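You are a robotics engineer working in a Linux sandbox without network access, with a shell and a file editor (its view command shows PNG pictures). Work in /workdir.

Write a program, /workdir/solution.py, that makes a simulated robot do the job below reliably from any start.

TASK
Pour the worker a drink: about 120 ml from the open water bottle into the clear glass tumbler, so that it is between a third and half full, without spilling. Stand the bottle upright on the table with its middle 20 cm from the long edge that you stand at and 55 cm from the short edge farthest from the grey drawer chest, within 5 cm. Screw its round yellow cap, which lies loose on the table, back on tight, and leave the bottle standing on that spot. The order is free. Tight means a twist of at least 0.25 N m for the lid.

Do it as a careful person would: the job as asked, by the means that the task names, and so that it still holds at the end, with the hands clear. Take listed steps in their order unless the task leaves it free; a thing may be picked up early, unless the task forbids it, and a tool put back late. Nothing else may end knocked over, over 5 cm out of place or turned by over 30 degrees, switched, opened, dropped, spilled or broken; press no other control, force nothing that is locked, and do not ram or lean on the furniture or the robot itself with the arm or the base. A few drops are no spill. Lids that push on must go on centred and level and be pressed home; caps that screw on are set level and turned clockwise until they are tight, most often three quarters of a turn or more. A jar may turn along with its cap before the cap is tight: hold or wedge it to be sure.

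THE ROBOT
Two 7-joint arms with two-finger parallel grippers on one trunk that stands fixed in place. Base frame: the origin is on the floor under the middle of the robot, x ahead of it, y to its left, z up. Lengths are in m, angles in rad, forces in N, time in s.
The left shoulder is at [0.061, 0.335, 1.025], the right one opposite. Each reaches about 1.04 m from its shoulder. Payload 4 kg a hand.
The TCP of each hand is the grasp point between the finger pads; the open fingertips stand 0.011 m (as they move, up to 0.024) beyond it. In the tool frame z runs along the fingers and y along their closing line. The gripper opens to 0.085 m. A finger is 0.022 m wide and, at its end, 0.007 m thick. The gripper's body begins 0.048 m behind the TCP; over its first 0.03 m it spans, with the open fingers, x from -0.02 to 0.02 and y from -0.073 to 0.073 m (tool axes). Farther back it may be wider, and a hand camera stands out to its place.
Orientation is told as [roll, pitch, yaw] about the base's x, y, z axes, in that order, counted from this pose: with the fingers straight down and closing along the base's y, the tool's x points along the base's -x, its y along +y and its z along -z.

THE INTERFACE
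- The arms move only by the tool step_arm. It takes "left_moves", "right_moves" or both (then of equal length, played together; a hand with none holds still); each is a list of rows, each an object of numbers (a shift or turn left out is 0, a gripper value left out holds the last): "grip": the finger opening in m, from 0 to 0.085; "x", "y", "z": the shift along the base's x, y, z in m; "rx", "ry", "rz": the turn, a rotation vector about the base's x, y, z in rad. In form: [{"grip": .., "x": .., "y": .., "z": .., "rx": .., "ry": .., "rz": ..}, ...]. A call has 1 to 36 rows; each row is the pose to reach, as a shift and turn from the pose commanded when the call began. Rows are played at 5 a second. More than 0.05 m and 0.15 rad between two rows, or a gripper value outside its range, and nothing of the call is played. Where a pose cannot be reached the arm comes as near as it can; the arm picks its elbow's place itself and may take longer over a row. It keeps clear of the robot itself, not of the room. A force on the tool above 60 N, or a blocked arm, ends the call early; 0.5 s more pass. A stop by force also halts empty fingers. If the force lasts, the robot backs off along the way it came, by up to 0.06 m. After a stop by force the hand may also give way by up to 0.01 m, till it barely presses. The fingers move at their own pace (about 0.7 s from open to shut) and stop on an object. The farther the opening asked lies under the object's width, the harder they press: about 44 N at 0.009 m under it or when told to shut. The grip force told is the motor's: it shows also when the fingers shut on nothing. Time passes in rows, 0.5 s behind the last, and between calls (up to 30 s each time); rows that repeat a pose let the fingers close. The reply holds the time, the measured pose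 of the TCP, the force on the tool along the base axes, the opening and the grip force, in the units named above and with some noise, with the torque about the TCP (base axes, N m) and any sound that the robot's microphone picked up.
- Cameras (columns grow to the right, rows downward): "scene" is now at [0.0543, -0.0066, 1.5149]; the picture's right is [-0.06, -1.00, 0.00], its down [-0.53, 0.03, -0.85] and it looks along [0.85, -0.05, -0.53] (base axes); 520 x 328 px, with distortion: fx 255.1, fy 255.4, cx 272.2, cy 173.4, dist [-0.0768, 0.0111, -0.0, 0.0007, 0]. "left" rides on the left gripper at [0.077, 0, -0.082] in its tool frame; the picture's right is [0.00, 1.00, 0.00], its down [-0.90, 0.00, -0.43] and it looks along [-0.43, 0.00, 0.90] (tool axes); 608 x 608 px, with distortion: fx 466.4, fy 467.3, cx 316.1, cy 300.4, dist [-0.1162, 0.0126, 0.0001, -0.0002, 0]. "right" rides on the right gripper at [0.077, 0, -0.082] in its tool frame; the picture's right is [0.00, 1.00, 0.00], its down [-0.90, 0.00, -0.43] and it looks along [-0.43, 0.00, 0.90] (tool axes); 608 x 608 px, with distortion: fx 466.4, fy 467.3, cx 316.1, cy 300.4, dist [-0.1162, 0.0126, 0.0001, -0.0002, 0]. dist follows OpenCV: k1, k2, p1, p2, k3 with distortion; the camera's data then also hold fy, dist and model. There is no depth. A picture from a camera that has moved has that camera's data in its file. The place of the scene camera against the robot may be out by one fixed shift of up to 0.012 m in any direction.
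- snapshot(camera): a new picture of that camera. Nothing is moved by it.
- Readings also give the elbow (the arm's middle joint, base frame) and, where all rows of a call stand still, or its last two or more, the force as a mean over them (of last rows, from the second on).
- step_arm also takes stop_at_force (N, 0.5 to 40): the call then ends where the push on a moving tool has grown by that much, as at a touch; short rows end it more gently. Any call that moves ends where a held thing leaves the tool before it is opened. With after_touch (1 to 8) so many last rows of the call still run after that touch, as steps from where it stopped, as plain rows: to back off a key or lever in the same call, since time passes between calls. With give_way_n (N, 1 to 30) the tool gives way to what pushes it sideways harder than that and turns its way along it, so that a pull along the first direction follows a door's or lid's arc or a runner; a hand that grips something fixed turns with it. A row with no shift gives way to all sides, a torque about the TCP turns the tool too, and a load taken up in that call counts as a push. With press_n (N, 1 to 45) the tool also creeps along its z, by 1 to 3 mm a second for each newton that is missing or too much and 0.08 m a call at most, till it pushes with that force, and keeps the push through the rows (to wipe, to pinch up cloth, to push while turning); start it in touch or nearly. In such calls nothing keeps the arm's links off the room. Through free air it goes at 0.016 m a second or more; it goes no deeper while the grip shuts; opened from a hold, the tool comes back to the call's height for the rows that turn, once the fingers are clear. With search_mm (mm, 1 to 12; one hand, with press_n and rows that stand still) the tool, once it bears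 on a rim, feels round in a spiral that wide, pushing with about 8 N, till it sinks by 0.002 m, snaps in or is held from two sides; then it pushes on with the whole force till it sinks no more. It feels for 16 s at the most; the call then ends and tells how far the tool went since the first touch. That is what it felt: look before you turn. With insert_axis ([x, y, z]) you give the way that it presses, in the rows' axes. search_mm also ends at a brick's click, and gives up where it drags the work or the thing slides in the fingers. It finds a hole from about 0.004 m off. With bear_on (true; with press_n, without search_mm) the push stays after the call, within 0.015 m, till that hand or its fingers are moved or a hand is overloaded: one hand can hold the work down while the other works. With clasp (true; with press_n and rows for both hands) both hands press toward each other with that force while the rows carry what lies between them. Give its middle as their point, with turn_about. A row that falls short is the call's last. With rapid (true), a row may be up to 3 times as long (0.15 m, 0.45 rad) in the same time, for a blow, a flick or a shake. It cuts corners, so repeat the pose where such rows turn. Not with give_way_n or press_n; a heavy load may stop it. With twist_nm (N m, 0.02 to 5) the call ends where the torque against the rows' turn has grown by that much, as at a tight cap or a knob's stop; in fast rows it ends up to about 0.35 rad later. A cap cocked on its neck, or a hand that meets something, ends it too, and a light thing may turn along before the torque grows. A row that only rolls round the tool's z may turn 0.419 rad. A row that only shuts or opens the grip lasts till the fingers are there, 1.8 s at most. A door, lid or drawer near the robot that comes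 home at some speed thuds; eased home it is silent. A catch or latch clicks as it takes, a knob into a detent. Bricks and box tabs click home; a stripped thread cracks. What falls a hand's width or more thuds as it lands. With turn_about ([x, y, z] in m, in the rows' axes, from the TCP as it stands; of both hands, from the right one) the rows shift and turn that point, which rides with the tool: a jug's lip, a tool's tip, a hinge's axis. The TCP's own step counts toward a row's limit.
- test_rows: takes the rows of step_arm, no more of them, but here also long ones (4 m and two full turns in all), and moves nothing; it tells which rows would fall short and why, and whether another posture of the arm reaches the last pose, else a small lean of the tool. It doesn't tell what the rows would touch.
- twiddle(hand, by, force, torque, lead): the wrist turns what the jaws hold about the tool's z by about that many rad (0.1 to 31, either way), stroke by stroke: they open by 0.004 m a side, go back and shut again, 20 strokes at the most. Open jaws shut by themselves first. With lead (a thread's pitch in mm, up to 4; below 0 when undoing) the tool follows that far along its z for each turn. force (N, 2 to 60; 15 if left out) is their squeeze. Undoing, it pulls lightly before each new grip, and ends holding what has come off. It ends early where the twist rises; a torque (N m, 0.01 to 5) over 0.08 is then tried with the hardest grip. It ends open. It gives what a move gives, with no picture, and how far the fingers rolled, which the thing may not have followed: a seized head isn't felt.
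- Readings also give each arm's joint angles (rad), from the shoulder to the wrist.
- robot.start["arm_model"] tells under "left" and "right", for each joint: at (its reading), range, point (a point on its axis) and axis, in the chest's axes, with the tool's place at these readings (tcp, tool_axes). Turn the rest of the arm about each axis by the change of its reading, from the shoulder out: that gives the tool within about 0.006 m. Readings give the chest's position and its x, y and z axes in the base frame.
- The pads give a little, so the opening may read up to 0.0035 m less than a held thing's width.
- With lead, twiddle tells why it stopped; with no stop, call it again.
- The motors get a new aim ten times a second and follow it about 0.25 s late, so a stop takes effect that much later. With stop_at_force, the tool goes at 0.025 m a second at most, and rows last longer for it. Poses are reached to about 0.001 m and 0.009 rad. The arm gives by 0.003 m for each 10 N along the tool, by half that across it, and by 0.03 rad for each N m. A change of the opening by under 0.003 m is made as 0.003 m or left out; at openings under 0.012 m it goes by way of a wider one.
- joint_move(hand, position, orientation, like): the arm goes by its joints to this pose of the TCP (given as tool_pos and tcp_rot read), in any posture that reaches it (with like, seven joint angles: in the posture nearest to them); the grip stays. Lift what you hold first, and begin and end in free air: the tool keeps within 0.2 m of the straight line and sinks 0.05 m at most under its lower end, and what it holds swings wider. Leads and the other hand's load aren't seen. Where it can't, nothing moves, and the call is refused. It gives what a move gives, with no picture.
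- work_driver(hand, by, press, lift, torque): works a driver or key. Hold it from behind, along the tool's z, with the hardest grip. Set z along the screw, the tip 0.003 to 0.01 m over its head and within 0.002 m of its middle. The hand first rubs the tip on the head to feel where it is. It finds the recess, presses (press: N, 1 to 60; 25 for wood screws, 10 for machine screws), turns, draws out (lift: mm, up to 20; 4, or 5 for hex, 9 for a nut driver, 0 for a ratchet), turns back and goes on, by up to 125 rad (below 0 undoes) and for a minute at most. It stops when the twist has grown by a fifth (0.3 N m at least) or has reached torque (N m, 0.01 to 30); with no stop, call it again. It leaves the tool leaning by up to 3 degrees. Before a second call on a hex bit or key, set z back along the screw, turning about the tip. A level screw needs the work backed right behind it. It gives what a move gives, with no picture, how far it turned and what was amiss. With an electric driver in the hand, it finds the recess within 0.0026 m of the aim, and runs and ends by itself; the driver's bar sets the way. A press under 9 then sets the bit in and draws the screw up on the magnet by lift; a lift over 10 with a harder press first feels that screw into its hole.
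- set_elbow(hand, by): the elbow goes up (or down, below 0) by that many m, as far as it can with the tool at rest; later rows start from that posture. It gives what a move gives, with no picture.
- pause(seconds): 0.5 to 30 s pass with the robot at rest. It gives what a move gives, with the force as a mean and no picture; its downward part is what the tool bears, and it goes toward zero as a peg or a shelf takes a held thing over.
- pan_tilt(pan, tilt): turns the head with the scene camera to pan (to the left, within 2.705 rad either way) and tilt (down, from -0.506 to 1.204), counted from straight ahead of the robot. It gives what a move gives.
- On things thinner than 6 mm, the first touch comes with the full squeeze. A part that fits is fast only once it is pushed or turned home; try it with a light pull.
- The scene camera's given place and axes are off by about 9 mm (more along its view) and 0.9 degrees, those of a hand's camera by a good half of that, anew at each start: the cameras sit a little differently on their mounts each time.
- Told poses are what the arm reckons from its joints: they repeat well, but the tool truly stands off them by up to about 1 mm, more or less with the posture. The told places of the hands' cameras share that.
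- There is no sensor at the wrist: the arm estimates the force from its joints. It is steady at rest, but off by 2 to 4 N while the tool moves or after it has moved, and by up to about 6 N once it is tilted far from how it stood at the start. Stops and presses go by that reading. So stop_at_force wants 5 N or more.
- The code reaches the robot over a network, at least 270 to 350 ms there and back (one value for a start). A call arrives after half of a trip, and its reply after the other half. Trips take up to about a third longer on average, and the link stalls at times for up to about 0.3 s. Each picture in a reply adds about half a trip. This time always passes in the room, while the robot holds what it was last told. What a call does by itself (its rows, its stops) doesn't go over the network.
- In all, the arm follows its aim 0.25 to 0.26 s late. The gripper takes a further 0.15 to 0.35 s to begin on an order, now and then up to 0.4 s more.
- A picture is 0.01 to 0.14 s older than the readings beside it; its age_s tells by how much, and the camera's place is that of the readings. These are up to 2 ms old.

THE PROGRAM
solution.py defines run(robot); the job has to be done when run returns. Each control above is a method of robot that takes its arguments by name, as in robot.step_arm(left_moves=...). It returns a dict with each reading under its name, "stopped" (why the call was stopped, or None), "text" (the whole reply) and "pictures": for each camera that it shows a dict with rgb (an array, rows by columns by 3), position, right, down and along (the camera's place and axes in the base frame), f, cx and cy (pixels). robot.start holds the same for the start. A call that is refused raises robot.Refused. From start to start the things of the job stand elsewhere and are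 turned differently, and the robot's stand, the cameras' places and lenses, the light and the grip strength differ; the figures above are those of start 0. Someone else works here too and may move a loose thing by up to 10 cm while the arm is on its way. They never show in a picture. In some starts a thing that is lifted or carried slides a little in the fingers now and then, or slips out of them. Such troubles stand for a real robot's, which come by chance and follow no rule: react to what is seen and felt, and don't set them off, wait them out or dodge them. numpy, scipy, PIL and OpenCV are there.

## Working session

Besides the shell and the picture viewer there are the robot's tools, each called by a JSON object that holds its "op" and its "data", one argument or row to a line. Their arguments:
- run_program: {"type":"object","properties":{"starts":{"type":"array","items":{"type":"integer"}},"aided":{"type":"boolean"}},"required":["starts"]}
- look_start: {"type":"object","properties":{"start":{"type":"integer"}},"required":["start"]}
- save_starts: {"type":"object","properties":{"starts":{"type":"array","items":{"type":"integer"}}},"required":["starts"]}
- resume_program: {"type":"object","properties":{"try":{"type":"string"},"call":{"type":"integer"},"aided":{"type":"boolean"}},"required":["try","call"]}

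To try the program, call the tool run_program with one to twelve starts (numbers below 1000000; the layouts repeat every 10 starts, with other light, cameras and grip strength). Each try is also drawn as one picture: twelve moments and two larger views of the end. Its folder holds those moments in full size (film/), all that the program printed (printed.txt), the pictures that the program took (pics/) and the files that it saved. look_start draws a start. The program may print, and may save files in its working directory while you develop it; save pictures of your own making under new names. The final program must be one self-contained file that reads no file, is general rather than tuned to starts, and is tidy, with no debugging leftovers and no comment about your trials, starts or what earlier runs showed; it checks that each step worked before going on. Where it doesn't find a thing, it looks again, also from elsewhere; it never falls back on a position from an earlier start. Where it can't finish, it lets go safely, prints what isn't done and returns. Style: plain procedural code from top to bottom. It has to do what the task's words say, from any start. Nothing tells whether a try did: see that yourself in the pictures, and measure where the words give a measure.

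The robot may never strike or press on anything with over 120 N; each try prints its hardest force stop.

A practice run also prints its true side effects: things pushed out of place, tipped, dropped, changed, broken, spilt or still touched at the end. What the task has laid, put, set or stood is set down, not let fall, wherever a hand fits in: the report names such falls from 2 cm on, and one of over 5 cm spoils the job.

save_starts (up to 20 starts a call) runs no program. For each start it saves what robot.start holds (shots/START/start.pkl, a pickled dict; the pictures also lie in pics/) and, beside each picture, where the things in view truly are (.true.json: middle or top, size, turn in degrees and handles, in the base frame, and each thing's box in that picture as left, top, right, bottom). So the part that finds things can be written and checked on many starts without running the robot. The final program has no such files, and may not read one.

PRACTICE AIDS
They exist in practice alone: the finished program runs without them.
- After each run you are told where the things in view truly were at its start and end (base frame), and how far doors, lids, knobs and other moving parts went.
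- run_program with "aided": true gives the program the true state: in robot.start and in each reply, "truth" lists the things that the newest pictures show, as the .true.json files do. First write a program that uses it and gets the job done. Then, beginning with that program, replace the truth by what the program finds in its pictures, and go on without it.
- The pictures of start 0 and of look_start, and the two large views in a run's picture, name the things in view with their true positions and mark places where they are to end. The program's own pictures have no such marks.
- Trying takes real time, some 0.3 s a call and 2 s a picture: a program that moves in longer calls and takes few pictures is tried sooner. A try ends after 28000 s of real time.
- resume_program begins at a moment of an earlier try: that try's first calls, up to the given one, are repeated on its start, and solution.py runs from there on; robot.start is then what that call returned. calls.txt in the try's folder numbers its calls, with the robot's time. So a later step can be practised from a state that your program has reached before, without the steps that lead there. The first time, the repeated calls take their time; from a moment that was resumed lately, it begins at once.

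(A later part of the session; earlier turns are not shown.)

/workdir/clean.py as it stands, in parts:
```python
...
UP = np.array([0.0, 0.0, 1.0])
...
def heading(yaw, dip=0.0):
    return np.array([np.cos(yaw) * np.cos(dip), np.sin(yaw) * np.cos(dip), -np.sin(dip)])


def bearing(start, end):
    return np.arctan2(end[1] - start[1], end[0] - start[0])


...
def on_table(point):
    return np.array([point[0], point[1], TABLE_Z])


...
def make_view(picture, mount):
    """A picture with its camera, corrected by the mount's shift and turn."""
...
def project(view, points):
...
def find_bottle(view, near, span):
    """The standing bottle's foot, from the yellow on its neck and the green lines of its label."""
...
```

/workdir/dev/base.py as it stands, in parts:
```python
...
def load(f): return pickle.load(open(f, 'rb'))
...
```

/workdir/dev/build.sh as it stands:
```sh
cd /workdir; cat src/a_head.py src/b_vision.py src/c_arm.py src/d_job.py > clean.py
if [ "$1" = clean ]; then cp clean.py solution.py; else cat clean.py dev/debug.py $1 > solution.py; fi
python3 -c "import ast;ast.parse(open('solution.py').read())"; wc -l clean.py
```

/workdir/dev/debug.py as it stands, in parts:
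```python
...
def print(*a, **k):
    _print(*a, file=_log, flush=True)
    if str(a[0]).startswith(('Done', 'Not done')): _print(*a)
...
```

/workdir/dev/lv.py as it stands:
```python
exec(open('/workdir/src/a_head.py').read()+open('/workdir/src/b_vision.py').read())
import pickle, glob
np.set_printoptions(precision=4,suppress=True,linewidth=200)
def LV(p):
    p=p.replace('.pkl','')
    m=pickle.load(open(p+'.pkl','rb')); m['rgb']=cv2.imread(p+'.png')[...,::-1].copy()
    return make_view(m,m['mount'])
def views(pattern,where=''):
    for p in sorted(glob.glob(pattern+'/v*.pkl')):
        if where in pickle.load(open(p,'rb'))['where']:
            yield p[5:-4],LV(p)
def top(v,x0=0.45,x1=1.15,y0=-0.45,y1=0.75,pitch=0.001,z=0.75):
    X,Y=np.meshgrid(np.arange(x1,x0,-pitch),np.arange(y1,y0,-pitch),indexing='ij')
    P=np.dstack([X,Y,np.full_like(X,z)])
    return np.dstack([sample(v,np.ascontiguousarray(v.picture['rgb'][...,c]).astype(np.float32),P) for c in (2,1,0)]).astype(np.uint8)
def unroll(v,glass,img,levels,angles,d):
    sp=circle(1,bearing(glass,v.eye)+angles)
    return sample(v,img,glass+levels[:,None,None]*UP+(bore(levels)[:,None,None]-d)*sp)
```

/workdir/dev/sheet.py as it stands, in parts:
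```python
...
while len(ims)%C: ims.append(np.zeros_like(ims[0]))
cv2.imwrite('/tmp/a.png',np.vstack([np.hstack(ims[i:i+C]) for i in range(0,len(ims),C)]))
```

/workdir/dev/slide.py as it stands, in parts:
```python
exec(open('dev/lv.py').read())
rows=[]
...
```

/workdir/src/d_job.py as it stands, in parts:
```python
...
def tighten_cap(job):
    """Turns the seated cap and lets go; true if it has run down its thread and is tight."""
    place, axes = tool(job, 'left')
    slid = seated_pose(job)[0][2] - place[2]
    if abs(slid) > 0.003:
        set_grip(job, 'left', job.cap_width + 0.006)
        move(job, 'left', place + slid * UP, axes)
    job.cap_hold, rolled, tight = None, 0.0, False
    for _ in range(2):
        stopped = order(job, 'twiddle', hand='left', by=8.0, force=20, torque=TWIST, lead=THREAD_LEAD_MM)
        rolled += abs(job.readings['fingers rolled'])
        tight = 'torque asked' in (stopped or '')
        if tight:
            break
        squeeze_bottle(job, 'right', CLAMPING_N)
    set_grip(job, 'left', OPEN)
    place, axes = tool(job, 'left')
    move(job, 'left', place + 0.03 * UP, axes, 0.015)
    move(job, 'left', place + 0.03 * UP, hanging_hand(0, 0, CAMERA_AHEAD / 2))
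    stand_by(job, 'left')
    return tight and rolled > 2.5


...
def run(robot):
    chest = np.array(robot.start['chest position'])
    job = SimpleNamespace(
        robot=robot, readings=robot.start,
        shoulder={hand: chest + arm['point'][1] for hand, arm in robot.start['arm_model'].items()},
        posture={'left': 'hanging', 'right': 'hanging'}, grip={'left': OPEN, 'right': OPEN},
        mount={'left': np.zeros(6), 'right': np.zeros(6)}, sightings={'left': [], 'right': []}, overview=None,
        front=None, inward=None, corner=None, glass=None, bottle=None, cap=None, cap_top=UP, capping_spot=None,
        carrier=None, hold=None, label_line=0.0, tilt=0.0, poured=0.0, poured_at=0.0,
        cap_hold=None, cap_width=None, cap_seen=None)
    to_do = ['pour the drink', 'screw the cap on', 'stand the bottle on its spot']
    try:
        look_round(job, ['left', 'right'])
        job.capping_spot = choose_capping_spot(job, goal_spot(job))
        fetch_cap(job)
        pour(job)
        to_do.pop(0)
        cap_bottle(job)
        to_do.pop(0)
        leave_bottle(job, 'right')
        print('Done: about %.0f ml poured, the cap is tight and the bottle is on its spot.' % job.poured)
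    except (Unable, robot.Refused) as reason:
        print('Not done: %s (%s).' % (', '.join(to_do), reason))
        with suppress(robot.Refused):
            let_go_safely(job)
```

```bash
cd /workdir; for r in runs/023*; do echo $r; grep -E "cap_in_fingers \(|press_n|tighten_cap|left the tool" $r/log.txt | grep -v squeeze_bottle | sed -E 's/ q\[[^]]*\]//; s/array//; s/ +/ /g; s/cap_bottle\///; s/F\[.*\] T/T/' | cut -c1-170; done
```

```text
runs/023_start104
 = cap_in_fingers (([0.0007, 0.0013, 0.0198]), 0.8706976771354675) 1.44s
 = cap_in_fingers (([0.0007, 0.0013, 0.0191]), 0.8955515027046204) 1.27s
 = cap_in_fingers (([0.0007, 0.0003, 0.0194]), 0.8478123545646667) 1.75s
 433.3 l seat_cap/press_cap_on {'press_n': 6} p[0.6788, 0.2423, 0.983] T-0.15 o0.0316 g43.2 
 462.8 l tighten_cap {'by': 8.0} p[0.6779, 0.2425, 0.9805] T-0.13 o0.0473 g0.0 STOP the twist at the wrist rose to the torque asked for ['fingers rolled: 4.538', 'strokes
 465.0 l tighten_cap/set_grip p[0.6779, 0.2425, 0.9806] T-0.13 o0.0851 g0.0 
 466.5 l tighten_cap/move p[0.6781, 0.2425, 1.01] T-0.09 o0.0851 g0.1 
 469.7 l tighten_cap/move p[0.6781, 0.2422, 1.0115] T-0.09 o0.0851 g0.0 
 472.6 l tighten_cap/stand_by/travel/move p[0.4797, 0.3307, 1.1197] T-0.03 o0.0851 g0.1 
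 = tighten_cap True 61.20s
runs/023_start24
 = cap_in_fingers (([-0.0008, 0.0003, 0.0196]), 0.9257749915122986) 1.21s
 = cap_in_fingers (([-0.0008, 0.0004, 0.0187]), 0.8670262694358826) 1.22s
 = cap_in_fingers (([-0.0008, 0.0003, 0.0184]), 0.8605341911315918) 1.51s
 379.5 l seat_cap/press_cap_on {'press_n': 6} p[0.6815, 0.2588, 0.9825] T0.0 o0.0315 g32.3 
 409.6 l tighten_cap {'by': 8.0} p[0.6799, 0.2588, 0.9799] T-0.28 o0.0476 g0.2 STOP the twist at the wrist rose to the torque asked for ['fingers rolled: 4.538', 'strokes
 411.9 l tighten_cap/set_grip p[0.6799, 0.2588, 0.9799] T-0.27 o0.0851 g0.0 
 413.6 l tighten_cap/move p[0.68, 0.2597, 1.0095] T-0.12 o0.0851 g0.0 
 416.5 l tighten_cap/move p[0.6802, 0.2579, 1.0103] T-0.14 o0.0851 g0.0 
 419.1 l tighten_cap/stand_by/travel/move p[0.4793, 0.3305, 1.1198] T-0.15 o0.0851 g0.0 
 = tighten_cap True 66.79s
runs/023_start27
 = cap_in_fingers (([0.0003, 0.0002, 0.0201]), 0.837474524974823) 1.13s
 = cap_in_fingers (([0.0003, 0.0003, 0.0192]), 0.8395917415618896) 1.37s
 = cap_in_fingers (([0.0003, 0.0011, 0.0192]), 0.8442233204841614) 1.49s
 369.6 l seat_cap/press_cap_on {'press_n': 6} p[0.6787, 0.2065, 0.9895] T0.0 o0.0311 g37.3 
 375.8 l seat_cap/press_cap_on {'press_n': 6, 'search_mm': 3} p[0.6788, 0.2089, 0.9832] T-0.06 o0.0311 g37.9 STOP stopped in row 12 (left hand): it sank and bears again, 
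 406.8 l tighten_cap {'by': 8.0} p[0.6774, 0.2086, 0.9807] T0.05 o0.0465 g0.0 STOP the twist at the wrist rose to the torque asked for ['fingers rolled: 4.538', 'strokes:
 408.9 l tighten_cap/set_grip p[0.6774, 0.2086, 0.9807] T0.04 o0.0851 g0.2 
 410.3 l tighten_cap/move p[0.6777, 0.2085, 1.0101] T-0.11 o0.0851 g0.1 
 413.5 l tighten_cap/move p[0.6776, 0.2088, 1.0113] T-0.1 o0.0851 g0.2 
 416.3 l tighten_cap/stand_by/travel/move p[0.4793, 0.33, 1.1201] T-0.07 o0.0851 g0.0 
 = tighten_cap True 95.44s
runs/023_start30
 = cap_in_fingers (([-0.0007, 0.001 , 0.0201]), 0.9265645146369934) 1.24s
 = cap_in_fingers (([-0.0007, 0.0007, 0.02 ]), 0.7929630875587463) 1.34s
 = cap_in_fingers (([-0.0007, 0.0008, 0.0139]), 0.800835371017456) 2.09s
 389.4 l seat_cap/press_cap_on {'press_n': 6} p[0.6789, 0.2355, 0.9776] T-0.02 o0.0312 g31.4 
 391.8 l tighten_cap/set_grip p[0.6788, 0.2354, 0.9778] T-0.02 o0.0381 g0.0 
 392.8 l tighten_cap/move p[0.6786, 0.2352, 0.9785] T0.04 o0.0381 g0.0 
 422.7 l tighten_cap {'by': 8.0} p[0.6787, 0.2348, 0.9759] T0.04 o0.0465 g0.1 STOP the twist at the wrist rose to the torque asked for ['fingers rolled: 4.538', 'strokes:
 425.0 l tighten_cap/set_grip p[0.6786, 0.2347, 0.9759] T0.05 o0.0852 g0.1 
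 426.6 l tighten_cap/move p[0.6782, 0.2355, 1.0054] T-0.08 o0.0852 g0.1 
 429.7 l tighten_cap/move p[0.679, 0.235, 1.0063] T0.01 o0.0852 g0.0 
 432.5 l tighten_cap/stand_by/travel/move p[0.4799, 0.3289, 1.12] T-0.24 o0.0852 g0.0 
 = tighten_cap True 84.02s
runs/023_start8
 = cap_in_fingers (([-0.0001, -0.0021, 0.02 ]), 0.9017425179481506) 1.31s
 = cap_in_fingers (([-0.0001, -0.0018, 0.0193]), 0.8848094344139099) 1.38s
 = cap_in_fingers (([-0.0001, -0.0018, 0.0188]), 0.8889322280883789) 1.77s
 407.7 l seat_cap/press_cap_on {'press_n': 6} p[0.6817, 0.2545, 0.9894] T0.03 o0.0317 g42.8 
 411.6 l seat_cap/press_cap_on {'press_n': 6, 'search_mm': 3} p[0.6801, 0.2539, 0.9831] T0.11 o0.0317 g43.2 STOP stopped in row 12 (left hand): it sank and bears again, o
 442.1 l tighten_cap {'by': 8.0} p[0.6801, 0.2542, 0.9807] T0.01 o0.0474 g0.0 STOP the twist at the wrist rose to the torque asked for ['fingers rolled: 4.538', 'strokes:
 444.3 l tighten_cap/set_grip p[0.6801, 0.2542, 0.9806] T0.01 o0.0851 g0.1 
 445.8 l tighten_cap/move p[0.6806, 0.2543, 1.0107] T-0.17 o0.0851 g0.0 
 449.0 l tighten_cap/move p[0.6793, 0.254, 1.0106] T-0.09 o0.0851 g0.1 
 451.7 l tighten_cap/stand_by/travel/move p[0.4805, 0.3308, 1.1197] T-0.07 o0.0851 g0.0 
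 = tighten_cap True 62.48s
```

```bash
cd /workdir && sed -i "s/        move(job, 'left', place + slid \* UP, axes)/        move_exactly(job, 'left', place + slid * UP, axes)/" src/d_job.py && grep -n "slid \* UP" src/d_job.py && sh dev/build.sh clean && awk 'length>120' solution.py; grep -c "fit_flat_cap" solution.py; grep -n "truth\|open(" solution.py
```

```text
711:        move_exactly(job, 'left', place + slid * UP, axes)
1431 clean.py
2
```

{"op": "run_program", "data": {
  "starts": [210,211,212,213,214,215,216,217,218,219,224,220],
  "aided": false
}}

```text
start 210: the program ran to its end; ended at 424 s after 229 calls; force stops 0; side effects: none; picture: runs/024_start210/film.png
truly, at the start (base frame, m): water bottle middle [0.803, -0.036, 0.856], turned 128.0 degrees; tumbler middle [0.714, -0.185, 0.796], turned -122.0 degrees; table marking spot top [0.85, 0.23, 0.75], turned -90.0 degrees; pen middle [0.674, 0.158, 0.755], turned -63.0 degrees
truly, at the end (base frame, m): water bottle middle [0.787, 0.099, 0.856], turned 135.0 degrees; tumbler middle [0.714, -0.185, 0.796], turned -122.0 degrees; table marking spot top [0.85, 0.23, 0.75], turned -90.0 degrees; lid middle [0.787, 0.099, 0.96], turned -13.0 degrees; left marking template middle [0.665, 0.375, 0.759], turned -5.0 degrees; left insole middle [0.701, 0.397, 0.755], turned -3.0 degrees; pen middle [0.674, 0.158, 0.755], turned -63.0 degrees
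Done: about 121 ml poured, the cap is tight and the bottle is on its spot.

start 211: the program ran to its end; ended at 449 s after 241 calls; force stops 0; side effects: none; picture: runs/024_start211/film.png
truly, at the start (base frame, m): water bottle middle [0.715, 0.009, 0.856], turned 100.0 degrees; tumbler middle [0.655, -0.247, 0.796], turned 76.0 degrees; table marking spot top [0.75, 0.23, 0.75], turned -90.0 degrees
truly, at the end (base frame, m): water bottle middle [0.704, 0.093, 0.856], turned 108.0 degrees; tumbler middle [0.655, -0.247, 0.796], turned 76.0 degrees; table marking spot top [0.75, 0.23, 0.75], turned -90.0 degrees; lid middle [0.704, 0.093, 0.96], turned -6.0 degrees; left marking template middle [0.565, 0.375, 0.759], turned -5.0 degrees; left insole middle [0.601, 0.397, 0.755], turned -3.0 degrees; marked left insole middle [0.889, -0.203, 0.818], turned 177.0 degrees; marked left insole middle [0.895, -0.206, 0.824], turned 176.0 degrees; pen middle [0.574, 0.158, 0.755], turned -63.0 degrees; left insole middle [0.643, 0.521, 0.791], turned 0.0 degrees; marked left insole middle [0.882, -0.196, 0.805], turned -179.0 degrees; left insole middle [0.637, 0.523, 0.785], turned 0.0 degrees; marked left insole middle [0.895, -0.201, 0.812], turned 177.0 degrees; left insole middle [0.636, 0.539, 0.78], turned -2.0 degrees; marked left insole middle [0.896, -0.193, 0.799], turned -180.0 degrees; marked left insole middle [0.891, -0.191, 0.793], turned -179.0 degrees
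Done: about 122 ml poured, the cap is tight and the bottle is on its spot.

start 212: the program ran to its end; ended at 421 s after 227 calls; force stops 0; side effects: none; picture: runs/024_start212/film.png
truly, at the start (base frame, m): water bottle middle [0.771, -0.048, 0.856], turned -174.0 degrees; tumbler middle [0.701, -0.227, 0.796], turned -118.0 degrees; table marking spot top [0.8, 0.23, 0.75], turned -90.0 degrees
truly, at the end (base frame, m): water bottle middle [0.746, 0.091, 0.856], turned -165.0 degrees; tumbler middle [0.701, -0.227, 0.796], turned -118.0 degrees; table marking spot top [0.8, 0.23, 0.75], turned -90.0 degrees; lid middle [0.746, 0.091, 0.96], turned -12.0 degrees; left marking template middle [0.615, 0.375, 0.759], turned -5.0 degrees; left insole middle [0.651, 0.397, 0.755], turned -3.0 degrees; pen middle [0.624, 0.158, 0.755], turned -63.0 degrees; left insole middle [0.693, 0.521, 0.791], turned 0.0 degrees; left insole middle [0.687, 0.523, 0.785], turned 0.0 degrees
Done: about 120 ml poured, the cap is tight and the bottle is on its spot.

start 213: the program ran to its end; ended at 450 s after 235 calls; force stops 0; side effects: none; picture: runs/024_start213/film.png
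truly, at the start (base frame, m): water bottle middle [0.772, -0.044, 0.856], turned 133.0 degrees; tumbler middle [0.708, -0.262, 0.796], turned -158.0 degrees; table marking spot top [0.8, 0.23, 0.75], turned -90.0 degrees; pen middle [0.624, 0.158, 0.755], turned -63.0 degrees; left marking template middle [0.615, 0.375, 0.759], turned -5.0 degrees
truly, at the end (base frame, m): water bottle middle [0.741, 0.096, 0.856], turned 136.0 degrees; tumbler middle [0.708, -0.262, 0.796], turned -158.0 degrees; table marking spot top [0.8, 0.23, 0.75], turned -90.0 degrees; lid middle [0.741, 0.096, 0.96], turned -16.0 degrees; left marking template middle [0.615, 0.375, 0.759], turned -5.0 degrees; left insole middle [0.651, 0.397, 0.755], turned -3.0 degrees; pen middle [0.624, 0.158, 0.755], turned -63.0 degrees; left insole middle [0.693, 0.521, 0.791], turned 0.0 degrees; left insole middle [0.687, 0.523, 0.785], turned 0.0 degrees
Done: about 118 ml poured, the cap is tight and the bottle is on its spot.

start 214: the program ran to its end; ended at 486 s after 257 calls; force stops 0; side effects: none; picture: runs/024_start214/film.png
truly, at the start (base frame, m): water bottle middle [0.82, -0.01, 0.856], turned -90.0 degrees; tumbler middle [0.729, -0.269, 0.796], turned 18.0 degrees; table marking spot top [0.85, 0.23, 0.75], turned -90.0 degrees
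truly, at the end (base frame, m): water bottle middle [0.799, 0.1, 0.856], turned -104.0 degrees; tumbler middle [0.729, -0.269, 0.796], turned 18.0 degrees; table marking spot top [0.85, 0.23, 0.75], turned -90.0 degrees; lid middle [0.799, 0.1, 0.96], turned -8.0 degrees; left marking template middle [0.665, 0.375, 0.759], turned -5.0 degrees; left insole middle [0.701, 0.397, 0.755], turned -3.0 degrees; pen middle [0.674, 0.158, 0.755], turned -63.0 degrees
Done: about 116 ml poured, the cap is tight and the bottle is on its spot.

start 215: the program ran to its end; ended at 540 s after 284 calls; force stops 0; side effects: none; picture: runs/024_start215/film.png
truly, at the start (base frame, m): water bottle middle [0.757, -0.011, 0.856], turned 13.0 degrees; tumbler middle [0.702, -0.18, 0.796], turned 164.0 degrees; table marking spot top [0.8, 0.23, 0.75], turned -90.0 degrees
truly, at the end (base frame, m): water bottle middle [0.751, 0.111, 0.856], turned 16.0 degrees; tumbler middle [0.702, -0.18, 0.796], turned 164.0 degrees; table marking spot top [0.8, 0.23, 0.75], turned -90.0 degrees; lid middle [0.751, 0.111, 0.96], turned -7.0 degrees; left marking template middle [0.615, 0.375, 0.759], turned -5.0 degrees; left insole middle [0.651, 0.397, 0.755], turned -3.0 degrees; pen middle [0.624, 0.158, 0.755], turned -63.0 degrees; left insole middle [0.693, 0.521, 0.791], turned 0.0 degrees; left insole middle [0.687, 0.523, 0.785], turned 0.0 degrees
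Done: about 121 ml poured, the cap is tight and the bottle is on its spot.

start 216: the program ran to its end; ended at 471 s after 257 calls; force stops 0; side effects: none; picture: runs/024_start216/film.png
truly, at the start (base frame, m): water bottle middle [0.765, 0.019, 0.856], turned 100.0 degrees; tumbler middle [0.68, -0.129, 0.796], turned -80.0 degrees; table marking spot top [0.8, 0.28, 0.75], turned -90.0 degrees; pen middle [0.624, 0.208, 0.755], turned -63.0 degrees
truly, at the end (base frame, m): water bottle middle [0.748, 0.148, 0.856], turned 109.0 degrees; tumbler middle [0.68, -0.129, 0.796], turned -80.0 degrees; table marking spot top [0.8, 0.28, 0.75], turned -90.0 degrees; lid middle [0.748, 0.148, 0.96], turned -10.0 degrees; left marking template middle [0.615, 0.425, 0.759], turned -5.0 degrees; pen middle [0.624, 0.208, 0.755], turned -63.0 degrees; left insole middle [0.651, 0.447, 0.755], turned -3.0 degrees
Done: about 118 ml poured, the cap is tight and the bottle is on its spot.

start 217: the program ran to its end; ended at 427 s after 236 calls; force stops 0; side effects: none; picture: runs/024_start217/film.png
truly, at the start (base frame, m): water bottle middle [0.701, -0.13, 0.856], turned 117.0 degrees; tumbler middle [0.613, -0.33, 0.796], turned -71.0 degrees; table marking spot top [0.75, 0.18, 0.75], turned -90.0 degrees; pen middle [0.574, 0.108, 0.755], turned -63.0 degrees; left marking template middle [0.565, 0.325, 0.759], turned -5.0 degrees; left insole middle [0.601, 0.347, 0.755], turned -3.0 degrees; lid middle [0.72, 0.17, 0.756], turned -90.0 degrees
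truly, at the end (base frame, m): water bottle middle [0.699, 0.053, 0.856], turned 134.0 degrees; tumbler middle [0.613, -0.33, 0.796], turned -71.0 degrees; table marking spot top [0.75, 0.18, 0.75], turned -90.0 degrees; lid middle [0.699, 0.053, 0.96], turned -4.0 degrees; left marking template middle [0.565, 0.325, 0.759], turned -5.0 degrees; left insole middle [0.601, 0.347, 0.755], turned -3.0 degrees; left insole middle [0.643, 0.471, 0.791], turned 0.0 degrees; left insole middle [0.637, 0.473, 0.785], turned 0.0 degrees; left insole middle [0.636, 0.489, 0.78], turned -2.0 degrees; left insole middle [0.629, 0.504, 0.774], turned -4.0 degrees; marked left insole middle [0.889, -0.253, 0.818], turned 177.0 degrees; marked left insole middle [0.895, -0.256, 0.824], turned 176.0 degrees; marked left insole middle [0.882, -0.246, 0.805], turned -179.0 degrees; left insole middle [0.623, 0.516, 0.767], turned -6.0 degrees; marked left insole middle [0.895, -0.251, 0.812], turned 177.0 degrees; pen middle [0.574, 0.108, 0.755], turned -63.0 degrees
Done: about 119 ml poured, the cap is tight and the bottle is on its spot.

start 218: the program ran to its end; ended at 445 s after 249 calls; force stops 0; side effects: none; picture: runs/024_start218/film.png
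truly, at the start (base frame, m): water bottle middle [0.755, -0.097, 0.856], turned 81.0 degrees; tumbler middle [0.69, -0.19, 0.796], turned -90.0 degrees; table marking spot top [0.8, 0.23, 0.75], turned -90.0 degrees; pen middle [0.624, 0.158, 0.755], turned -63.0 degrees
truly, at the end (base frame, m): water bottle middle [0.741, 0.102, 0.856], turned 135.0 degrees; tumbler middle [0.69, -0.19, 0.796], turned -90.0 degrees; table marking spot top [0.8, 0.23, 0.75], turned -90.0 degrees; lid middle [0.741, 0.102, 0.96], turned -11.0 degrees; left marking template middle [0.615, 0.375, 0.759], turned -5.0 degrees; left insole middle [0.651, 0.397, 0.755], turned -3.0 degrees; pen middle [0.624, 0.158, 0.755], turned -63.0 degrees; left insole middle [0.693, 0.521, 0.791], turned 0.0 degrees; left insole middle [0.687, 0.523, 0.785], turned 0.0 degrees
Done: about 118 ml poured, the cap is tight and the bottle is on its spot.

start 219: the program ran to its end; ended at 473 s after 249 calls; force stops 0; side effects: none; picture: runs/024_start219/film.png
truly, at the start (base frame, m): water bottle middle [0.714, 0.015, 0.856], turned 69.0 degrees; tumbler middle [0.615, -0.17, 0.796], turned -35.0 degrees; table marking spot top [0.75, 0.28, 0.75], turned -90.0 degrees; pen middle [0.574, 0.208, 0.755], turned -63.0 degrees
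truly, at the end (base frame, m): water bottle middle [0.714, 0.145, 0.856], turned 79.0 degrees; tumbler middle [0.615, -0.17, 0.796], turned -35.0 degrees; table marking spot top [0.75, 0.28, 0.75], turned -90.0 degrees; lid middle [0.714, 0.145, 0.96], turned -9.0 degrees; left marking template middle [0.565, 0.425, 0.759], turned -5.0 degrees; pen middle [0.574, 0.208, 0.755], turned -63.0 degrees; left insole middle [0.601, 0.447, 0.755], turned -3.0 degrees; marked left insole middle [0.889, -0.153, 0.818], turned 177.0 degrees; marked left insole middle [0.895, -0.156, 0.824], turned 176.0 degrees; marked left insole middle [0.882, -0.146, 0.805], turned -179.0 degrees; marked left insole middle [0.895, -0.151, 0.812], turned 177.0 degrees; marked left insole middle [0.896, -0.143, 0.799], turned -180.0 degrees; marked left insole middle [0.891, -0.141, 0.793], turned -179.0 degrees; left insole middle [0.643, 0.571, 0.791], turned 0.0 degrees; marked left insole middle [0.9, -0.137, 0.787], turned -177.0 degrees; left insole middle [0.637, 0.573, 0.785], turned 0.0 degrees
Done: about 121 ml poured, the cap is tight and the bottle is on its spot.

start 224: the program ran to its end; ended at 447 s after 243 calls; force stops 0; side effects: none; picture: runs/024_start224/film.png
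truly, at the start (base frame, m): water bottle middle [0.82, -0.01, 0.856], turned -90.0 degrees; tumbler middle [0.729, -0.269, 0.796], turned 18.0 degrees; table marking spot top [0.85, 0.23, 0.75], turned -90.0 degrees
truly, at the end (base frame, m): water bottle middle [0.8, 0.108, 0.856], turned -88.0 degrees; tumbler middle [0.729, -0.269, 0.796], turned 18.0 degrees; table marking spot top [0.85, 0.23, 0.75], turned -90.0 degrees; lid middle [0.8, 0.108, 0.96], turned -13.0 degrees; left marking template middle [0.665, 0.375, 0.759], turned -5.0 degrees; left insole middle [0.701, 0.397, 0.755], turned -3.0 degrees; pen middle [0.674, 0.158, 0.755], turned -63.0 degrees
Done: about 125 ml poured, the cap is tight and the bottle is on its spot.

start 220: the program ran to its end; ended at 495 s after 263 calls; force stops 0; side effects: none; picture: runs/024_start220/film.png
truly, at the start (base frame, m): water bottle middle [0.803, -0.036, 0.856], turned 128.0 degrees; tumbler middle [0.714, -0.185, 0.796], turned -122.0 degrees; table marking spot top [0.85, 0.23, 0.75], turned -90.0 degrees
truly, at the end (base frame, m): water bottle middle [0.804, 0.09, 0.856], turned 164.0 degrees; tumbler middle [0.714, -0.185, 0.796], turned -122.0 degrees; table marking spot top [0.85, 0.23, 0.75], turned -90.0 degrees; lid middle [0.804, 0.09, 0.96], turned -6.0 degrees; left marking template middle [0.665, 0.375, 0.759], turned -5.0 degrees; left insole middle [0.701, 0.397, 0.755], turned -3.0 degrees; pen middle [0.674, 0.158, 0.755], turned -63.0 degrees
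Done: about 119 ml poured, the cap is tight and the bottle is on its spot.
```

```bash
cd /workdir && cat > dev/audit.py <<'E'
import sys,glob,os,json,cv2,numpy as np
tiles=[];ends=[]
for run in sorted(glob.glob(sys.argv[1])):
    seq='';watch=None;ev=[]
    for p in sorted(glob.glob(run+'/pics/*.json')):
        n,h=os.path.basename(p)[:-5].split('_')
        if h=='scene' or n=='000' or 'true' in h: continue
        m=json.load(open(p)); z=m['position'][2]; dip=np.arcsin(-m['along'][2]); lev=abs(m['right'][2])<0.05
        if lev and abs(dip-0.894)<0.04 and abs(z-1.055)<0.02: c='F'      # far look at the bottle
        elif h=='right' and abs(dip-0.7)<0.03 and abs(z-1.007)<0.01: c='w'; watch=p
        elif dip<0.5: c='b'
        elif h=='left' and z<0.885 : c='p'                                # close look before/after a pick
        elif h=='left' and z<1.05: c='s'
        else: c='^'
        seq+=c.upper() if (h=='right' and c=='b') else ('G' if h=='right' and c=='F' else c)
    import re
    print(run[9:],re.sub(r'(.)\1{2,}',lambda m:'%s%d'%(m.group(1),len(m.group(0))),seq))
    im=cv2.imread(watch[:-4]+'png')[170:450,176:456].copy(); cv2.putText(im,run[-3:],(4,18),0,0.6,(0,255,0),2); tiles.append(im)
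    ends.append(sorted(glob.glob(run+'/film/*'))[-1])
while len(tiles)%6: tiles.append(np.zeros_like(tiles[0]))
cv2.imwrite('/tmp/a.png',np.vstack([np.hstack(tiles[i:i+6]) for i in range(0,len(tiles),6)]))
E2=[cv2.imread(e) for e in ends]; print(E2[0].shape)
E2=[cv2.resize(e,(520,328)) for e in E2]
while len(E2)%3: E2.append(np.zeros_like(E2[0]))
cv2.imwrite('/tmp/b.png',np.vstack([np.hstack(E2[i:i+3]) for i in range(0,len(E2),3)]))
E
python3 dev/audit.py 'runs/024*'
```

```text
start210 ^^s7^3wFb5wb3w25bwb6FGBBs4p^B7^3B7G
start211 ^^s7^3wFb7wb3w24bwb7FGBBs4p^B7^3B7G
start212 ^^s7^3wFb6wb3w23bwb7FGBBs4p^B6^3B6G
start213 ^^s7^3wFb6wb3w24bwb8FGBBs4p^B6^3B6G
start214 ^^s7^3wFb3Fb7wb3w23bwb8FGBBs4p^B7^3B7G
start215 ^^s7^3wFb5wb3w25bwb6FGBBs4ps6GBBs4p^B6^3B6G
start216 ^^s7^3wFb5wb3w22bwb6FGBBs4p^B3GB6^3B4GB5G
start217 ^^s7^3wFb6wb3w23bwb9FGBBs4p^B6^3B6G
start218 ^^s7^3wFb13wb3w25bwb6FGBBs4p^B6^3B6G
start219 ^^s7^3wFb6wb3w25bwb7FGBBs4p^B6^3BGB8G
start220 ^^s7^3wFb5wb3w23bwFbbFb8FGBBs4p^B7^3B7G
start224 ^^s7^3wFb7wb3w25bwb8FGBBs4p^B7^3B7G
(400, 640, 3)
```

View /tmp/a.png

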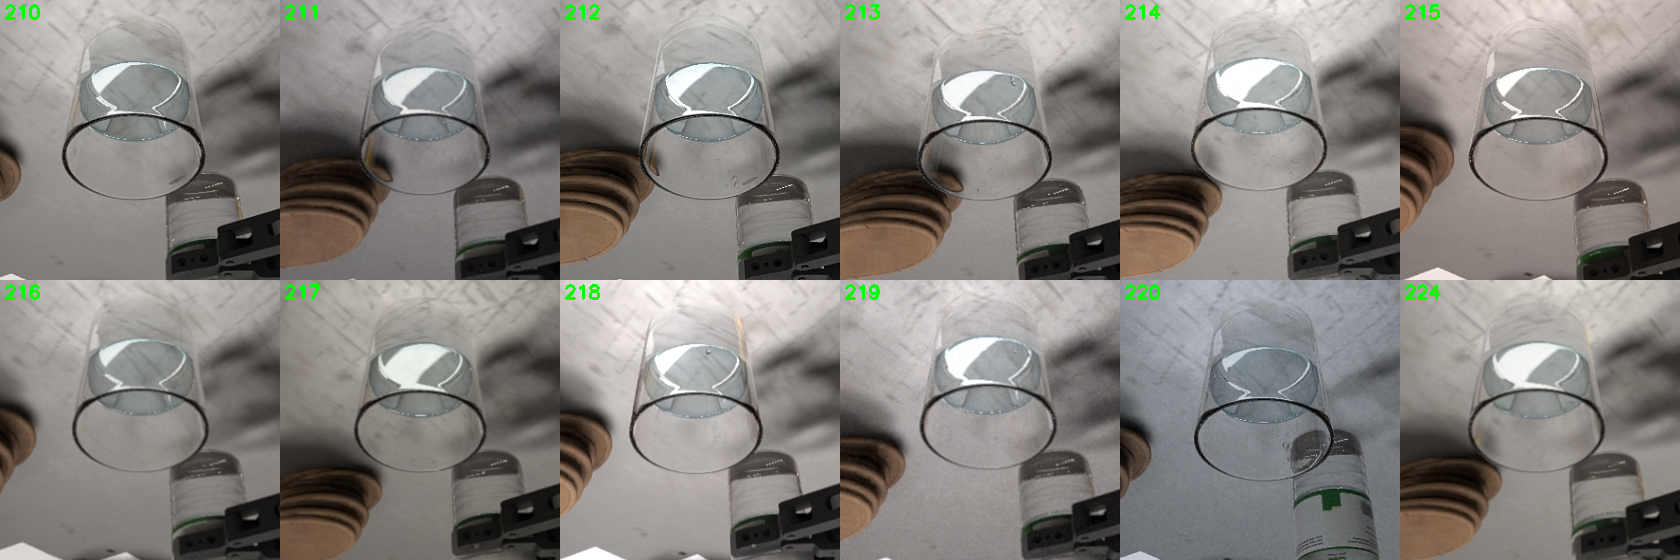

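View /tmp/b.png

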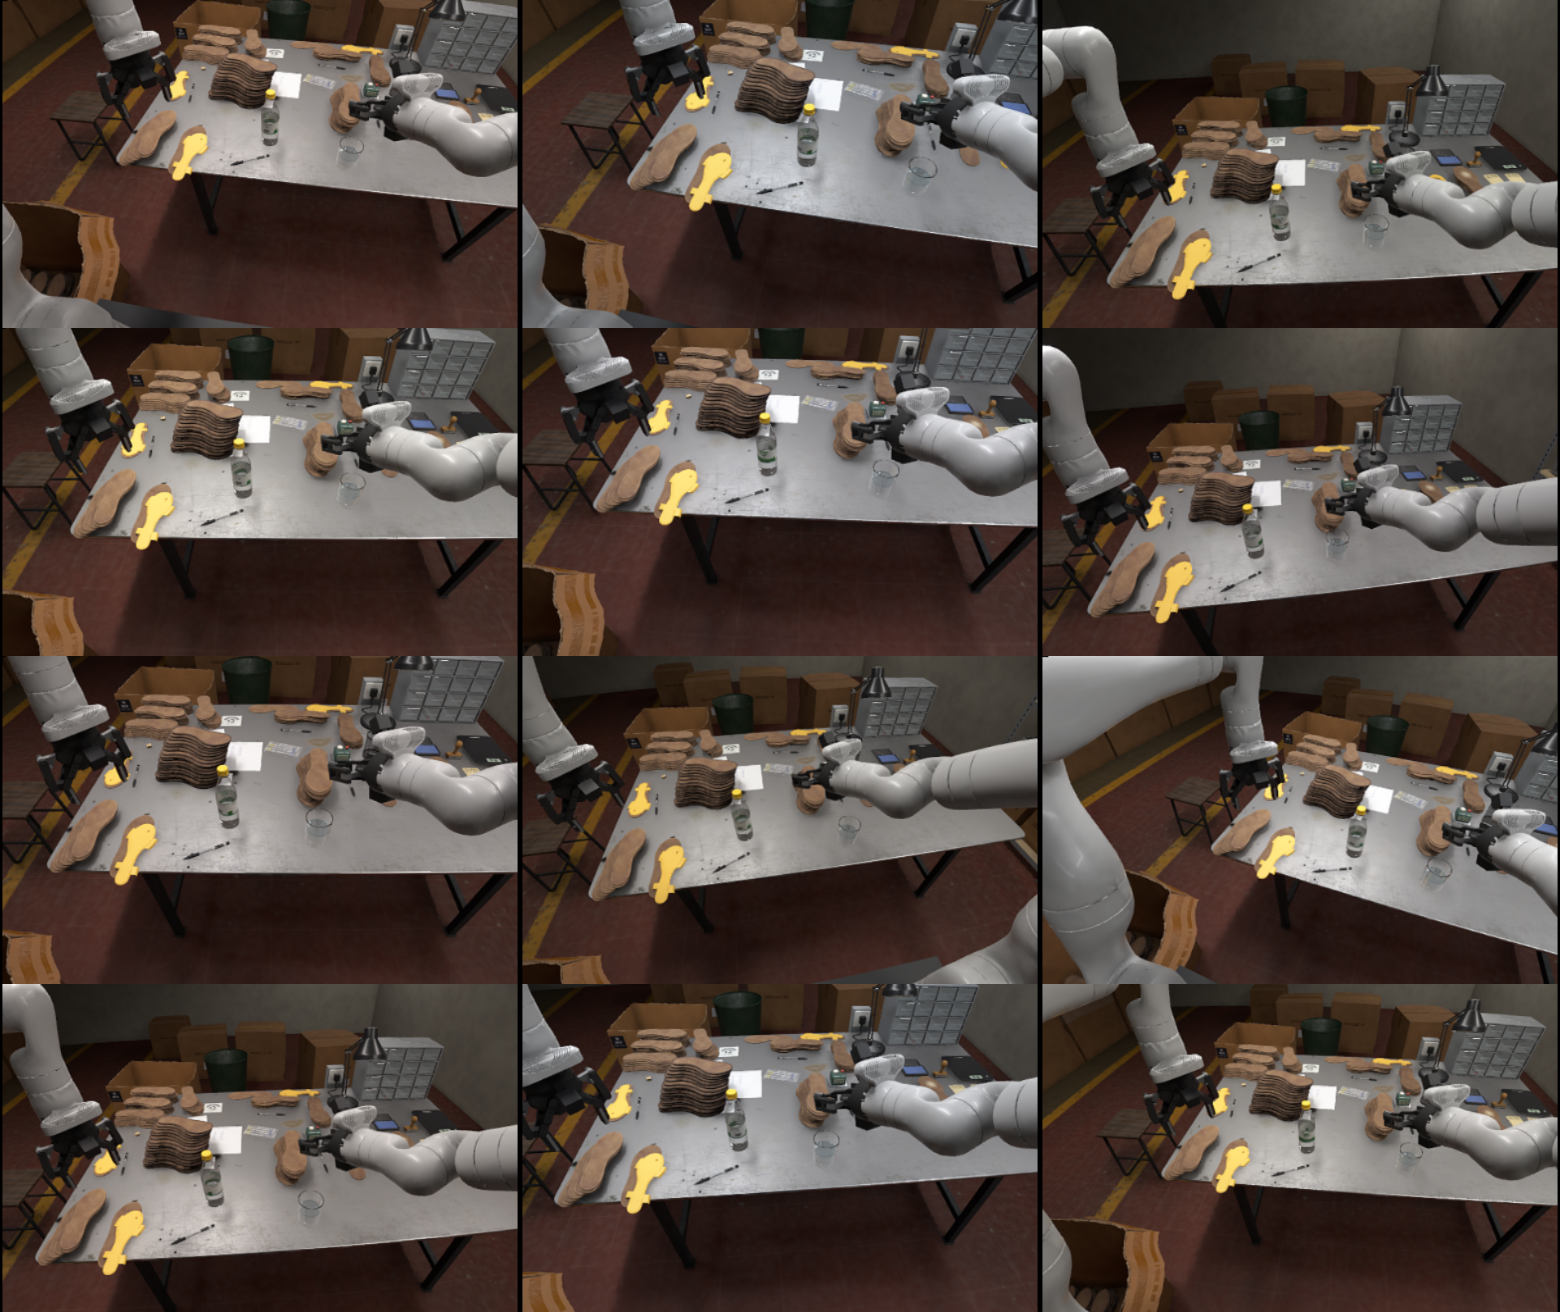

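```bash
cd /workdir && python3 - <<'E'
import glob,os,json,cv2,numpy as np
def items(run):
    out=[]
    for p in sorted(glob.glob(run+'/pics/*.json')):
        n,h=os.path.basename(p)[:-5].split('_')
        if h=='scene' or n=='000': continue
        m=json.load(open(p)); z=m['position'][2]; dip=np.arcsin(-m['along'][2]); lev=abs(m['right'][2])<0.05
        if lev and abs(dip-0.894)<0.04 and abs(z-1.055)<0.02: c='F' if h=='left' else 'G'
        elif h=='right' and abs(dip-0.7)<0.03 and abs(z-1.007)<0.01: c='w'
        elif dip<0.5: c='b' if h=='left' else 'B'
        elif h=='left' and z<0.885: c='p'
        elif h=='left' and z<1.05: c='s'
        else: c='^'
        out.append((c,p[:-4]+'png'))
    return out
def tile(it,run):
    im=cv2.resize(cv2.imread(it[1]),(200,200),interpolation=cv2.INTER_AREA); cv2.putText(im,run[-3:]+' '+it[0]+os.path.basename(it[1])[:3],(3,14),0,0.45,(0,255,0),1); return im
rows=[]
def row(n,f):
    run='runs/024_start%d'%n; I=items(run); s=''.join(c for c,_ in I); i=f(s)
    rows.append(np.hstack([tile(I[k],run) for k in range(i,i+8)]))
nth=lambda s,c,k:[i for i,x in enumerate(s) if x==c][k]
row(214,lambda s:nth(s,'F',1)-3)
row(215,lambda s:nth(s,'p',0)-2)
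row(216,lambda s:nth(s,'G',1)-4)
row(216,lambda s:nth(s,'G',2)-4)
row(219,lambda s:nth(s,'G',1)-4)
row(220,lambda s:nth(s,'F',1)-3)
cv2.imwrite('/tmp/a.png',np.vstack(rows))
exec(open('dev/lv.py').read())
T=[]
for n,b0,b1 in ((210,(0.803,-0.036),None),(212,(0.771,-0.048),None),(217,(0.701,-0.13),None)):
    run='runs/024_start%d'%n; I=items(run); s=''.join(c for c,_ in I)
    for k in (s.index('F')+1,s.index('G')+1):
        m=json.load(open(I[k][1][:-3]+'json')); m['rgb']=cv2.imread(I[k][1])[...,::-1].copy(); v=make_view(m,np.zeros(6))
        near=on_table(v.eye)+0.16*heading(bearing((0,0),m['along'])); foot,q=find_bottle(v,near,0.05)
        im=cv2.imread(I[k][1]); side=heading(bearing(v.eye,foot)+np.pi/2)
        for h in np.arange(0.02,0.171,0.01):
            for sg in (1,-1):
                u,w=project(v,np.array([foot+h*UP+sg*0.032*side,foot+h*UP+sg*0.04*side])); cv2.line(im,(int(u[0]),int(w[0])),(int(u[1]),int(w[1])),(0,0,255),1)
            cv2.putText(im,'%d'%round(h*1000),(int(u[1])+2,int(w[1])+4),0,0.4,(0,0,255),1)
        T.append(im[100:608,180:460])
cv2.imwrite('/tmp/b.png',np.hstack(T))
E
```

```text
(no output)
```

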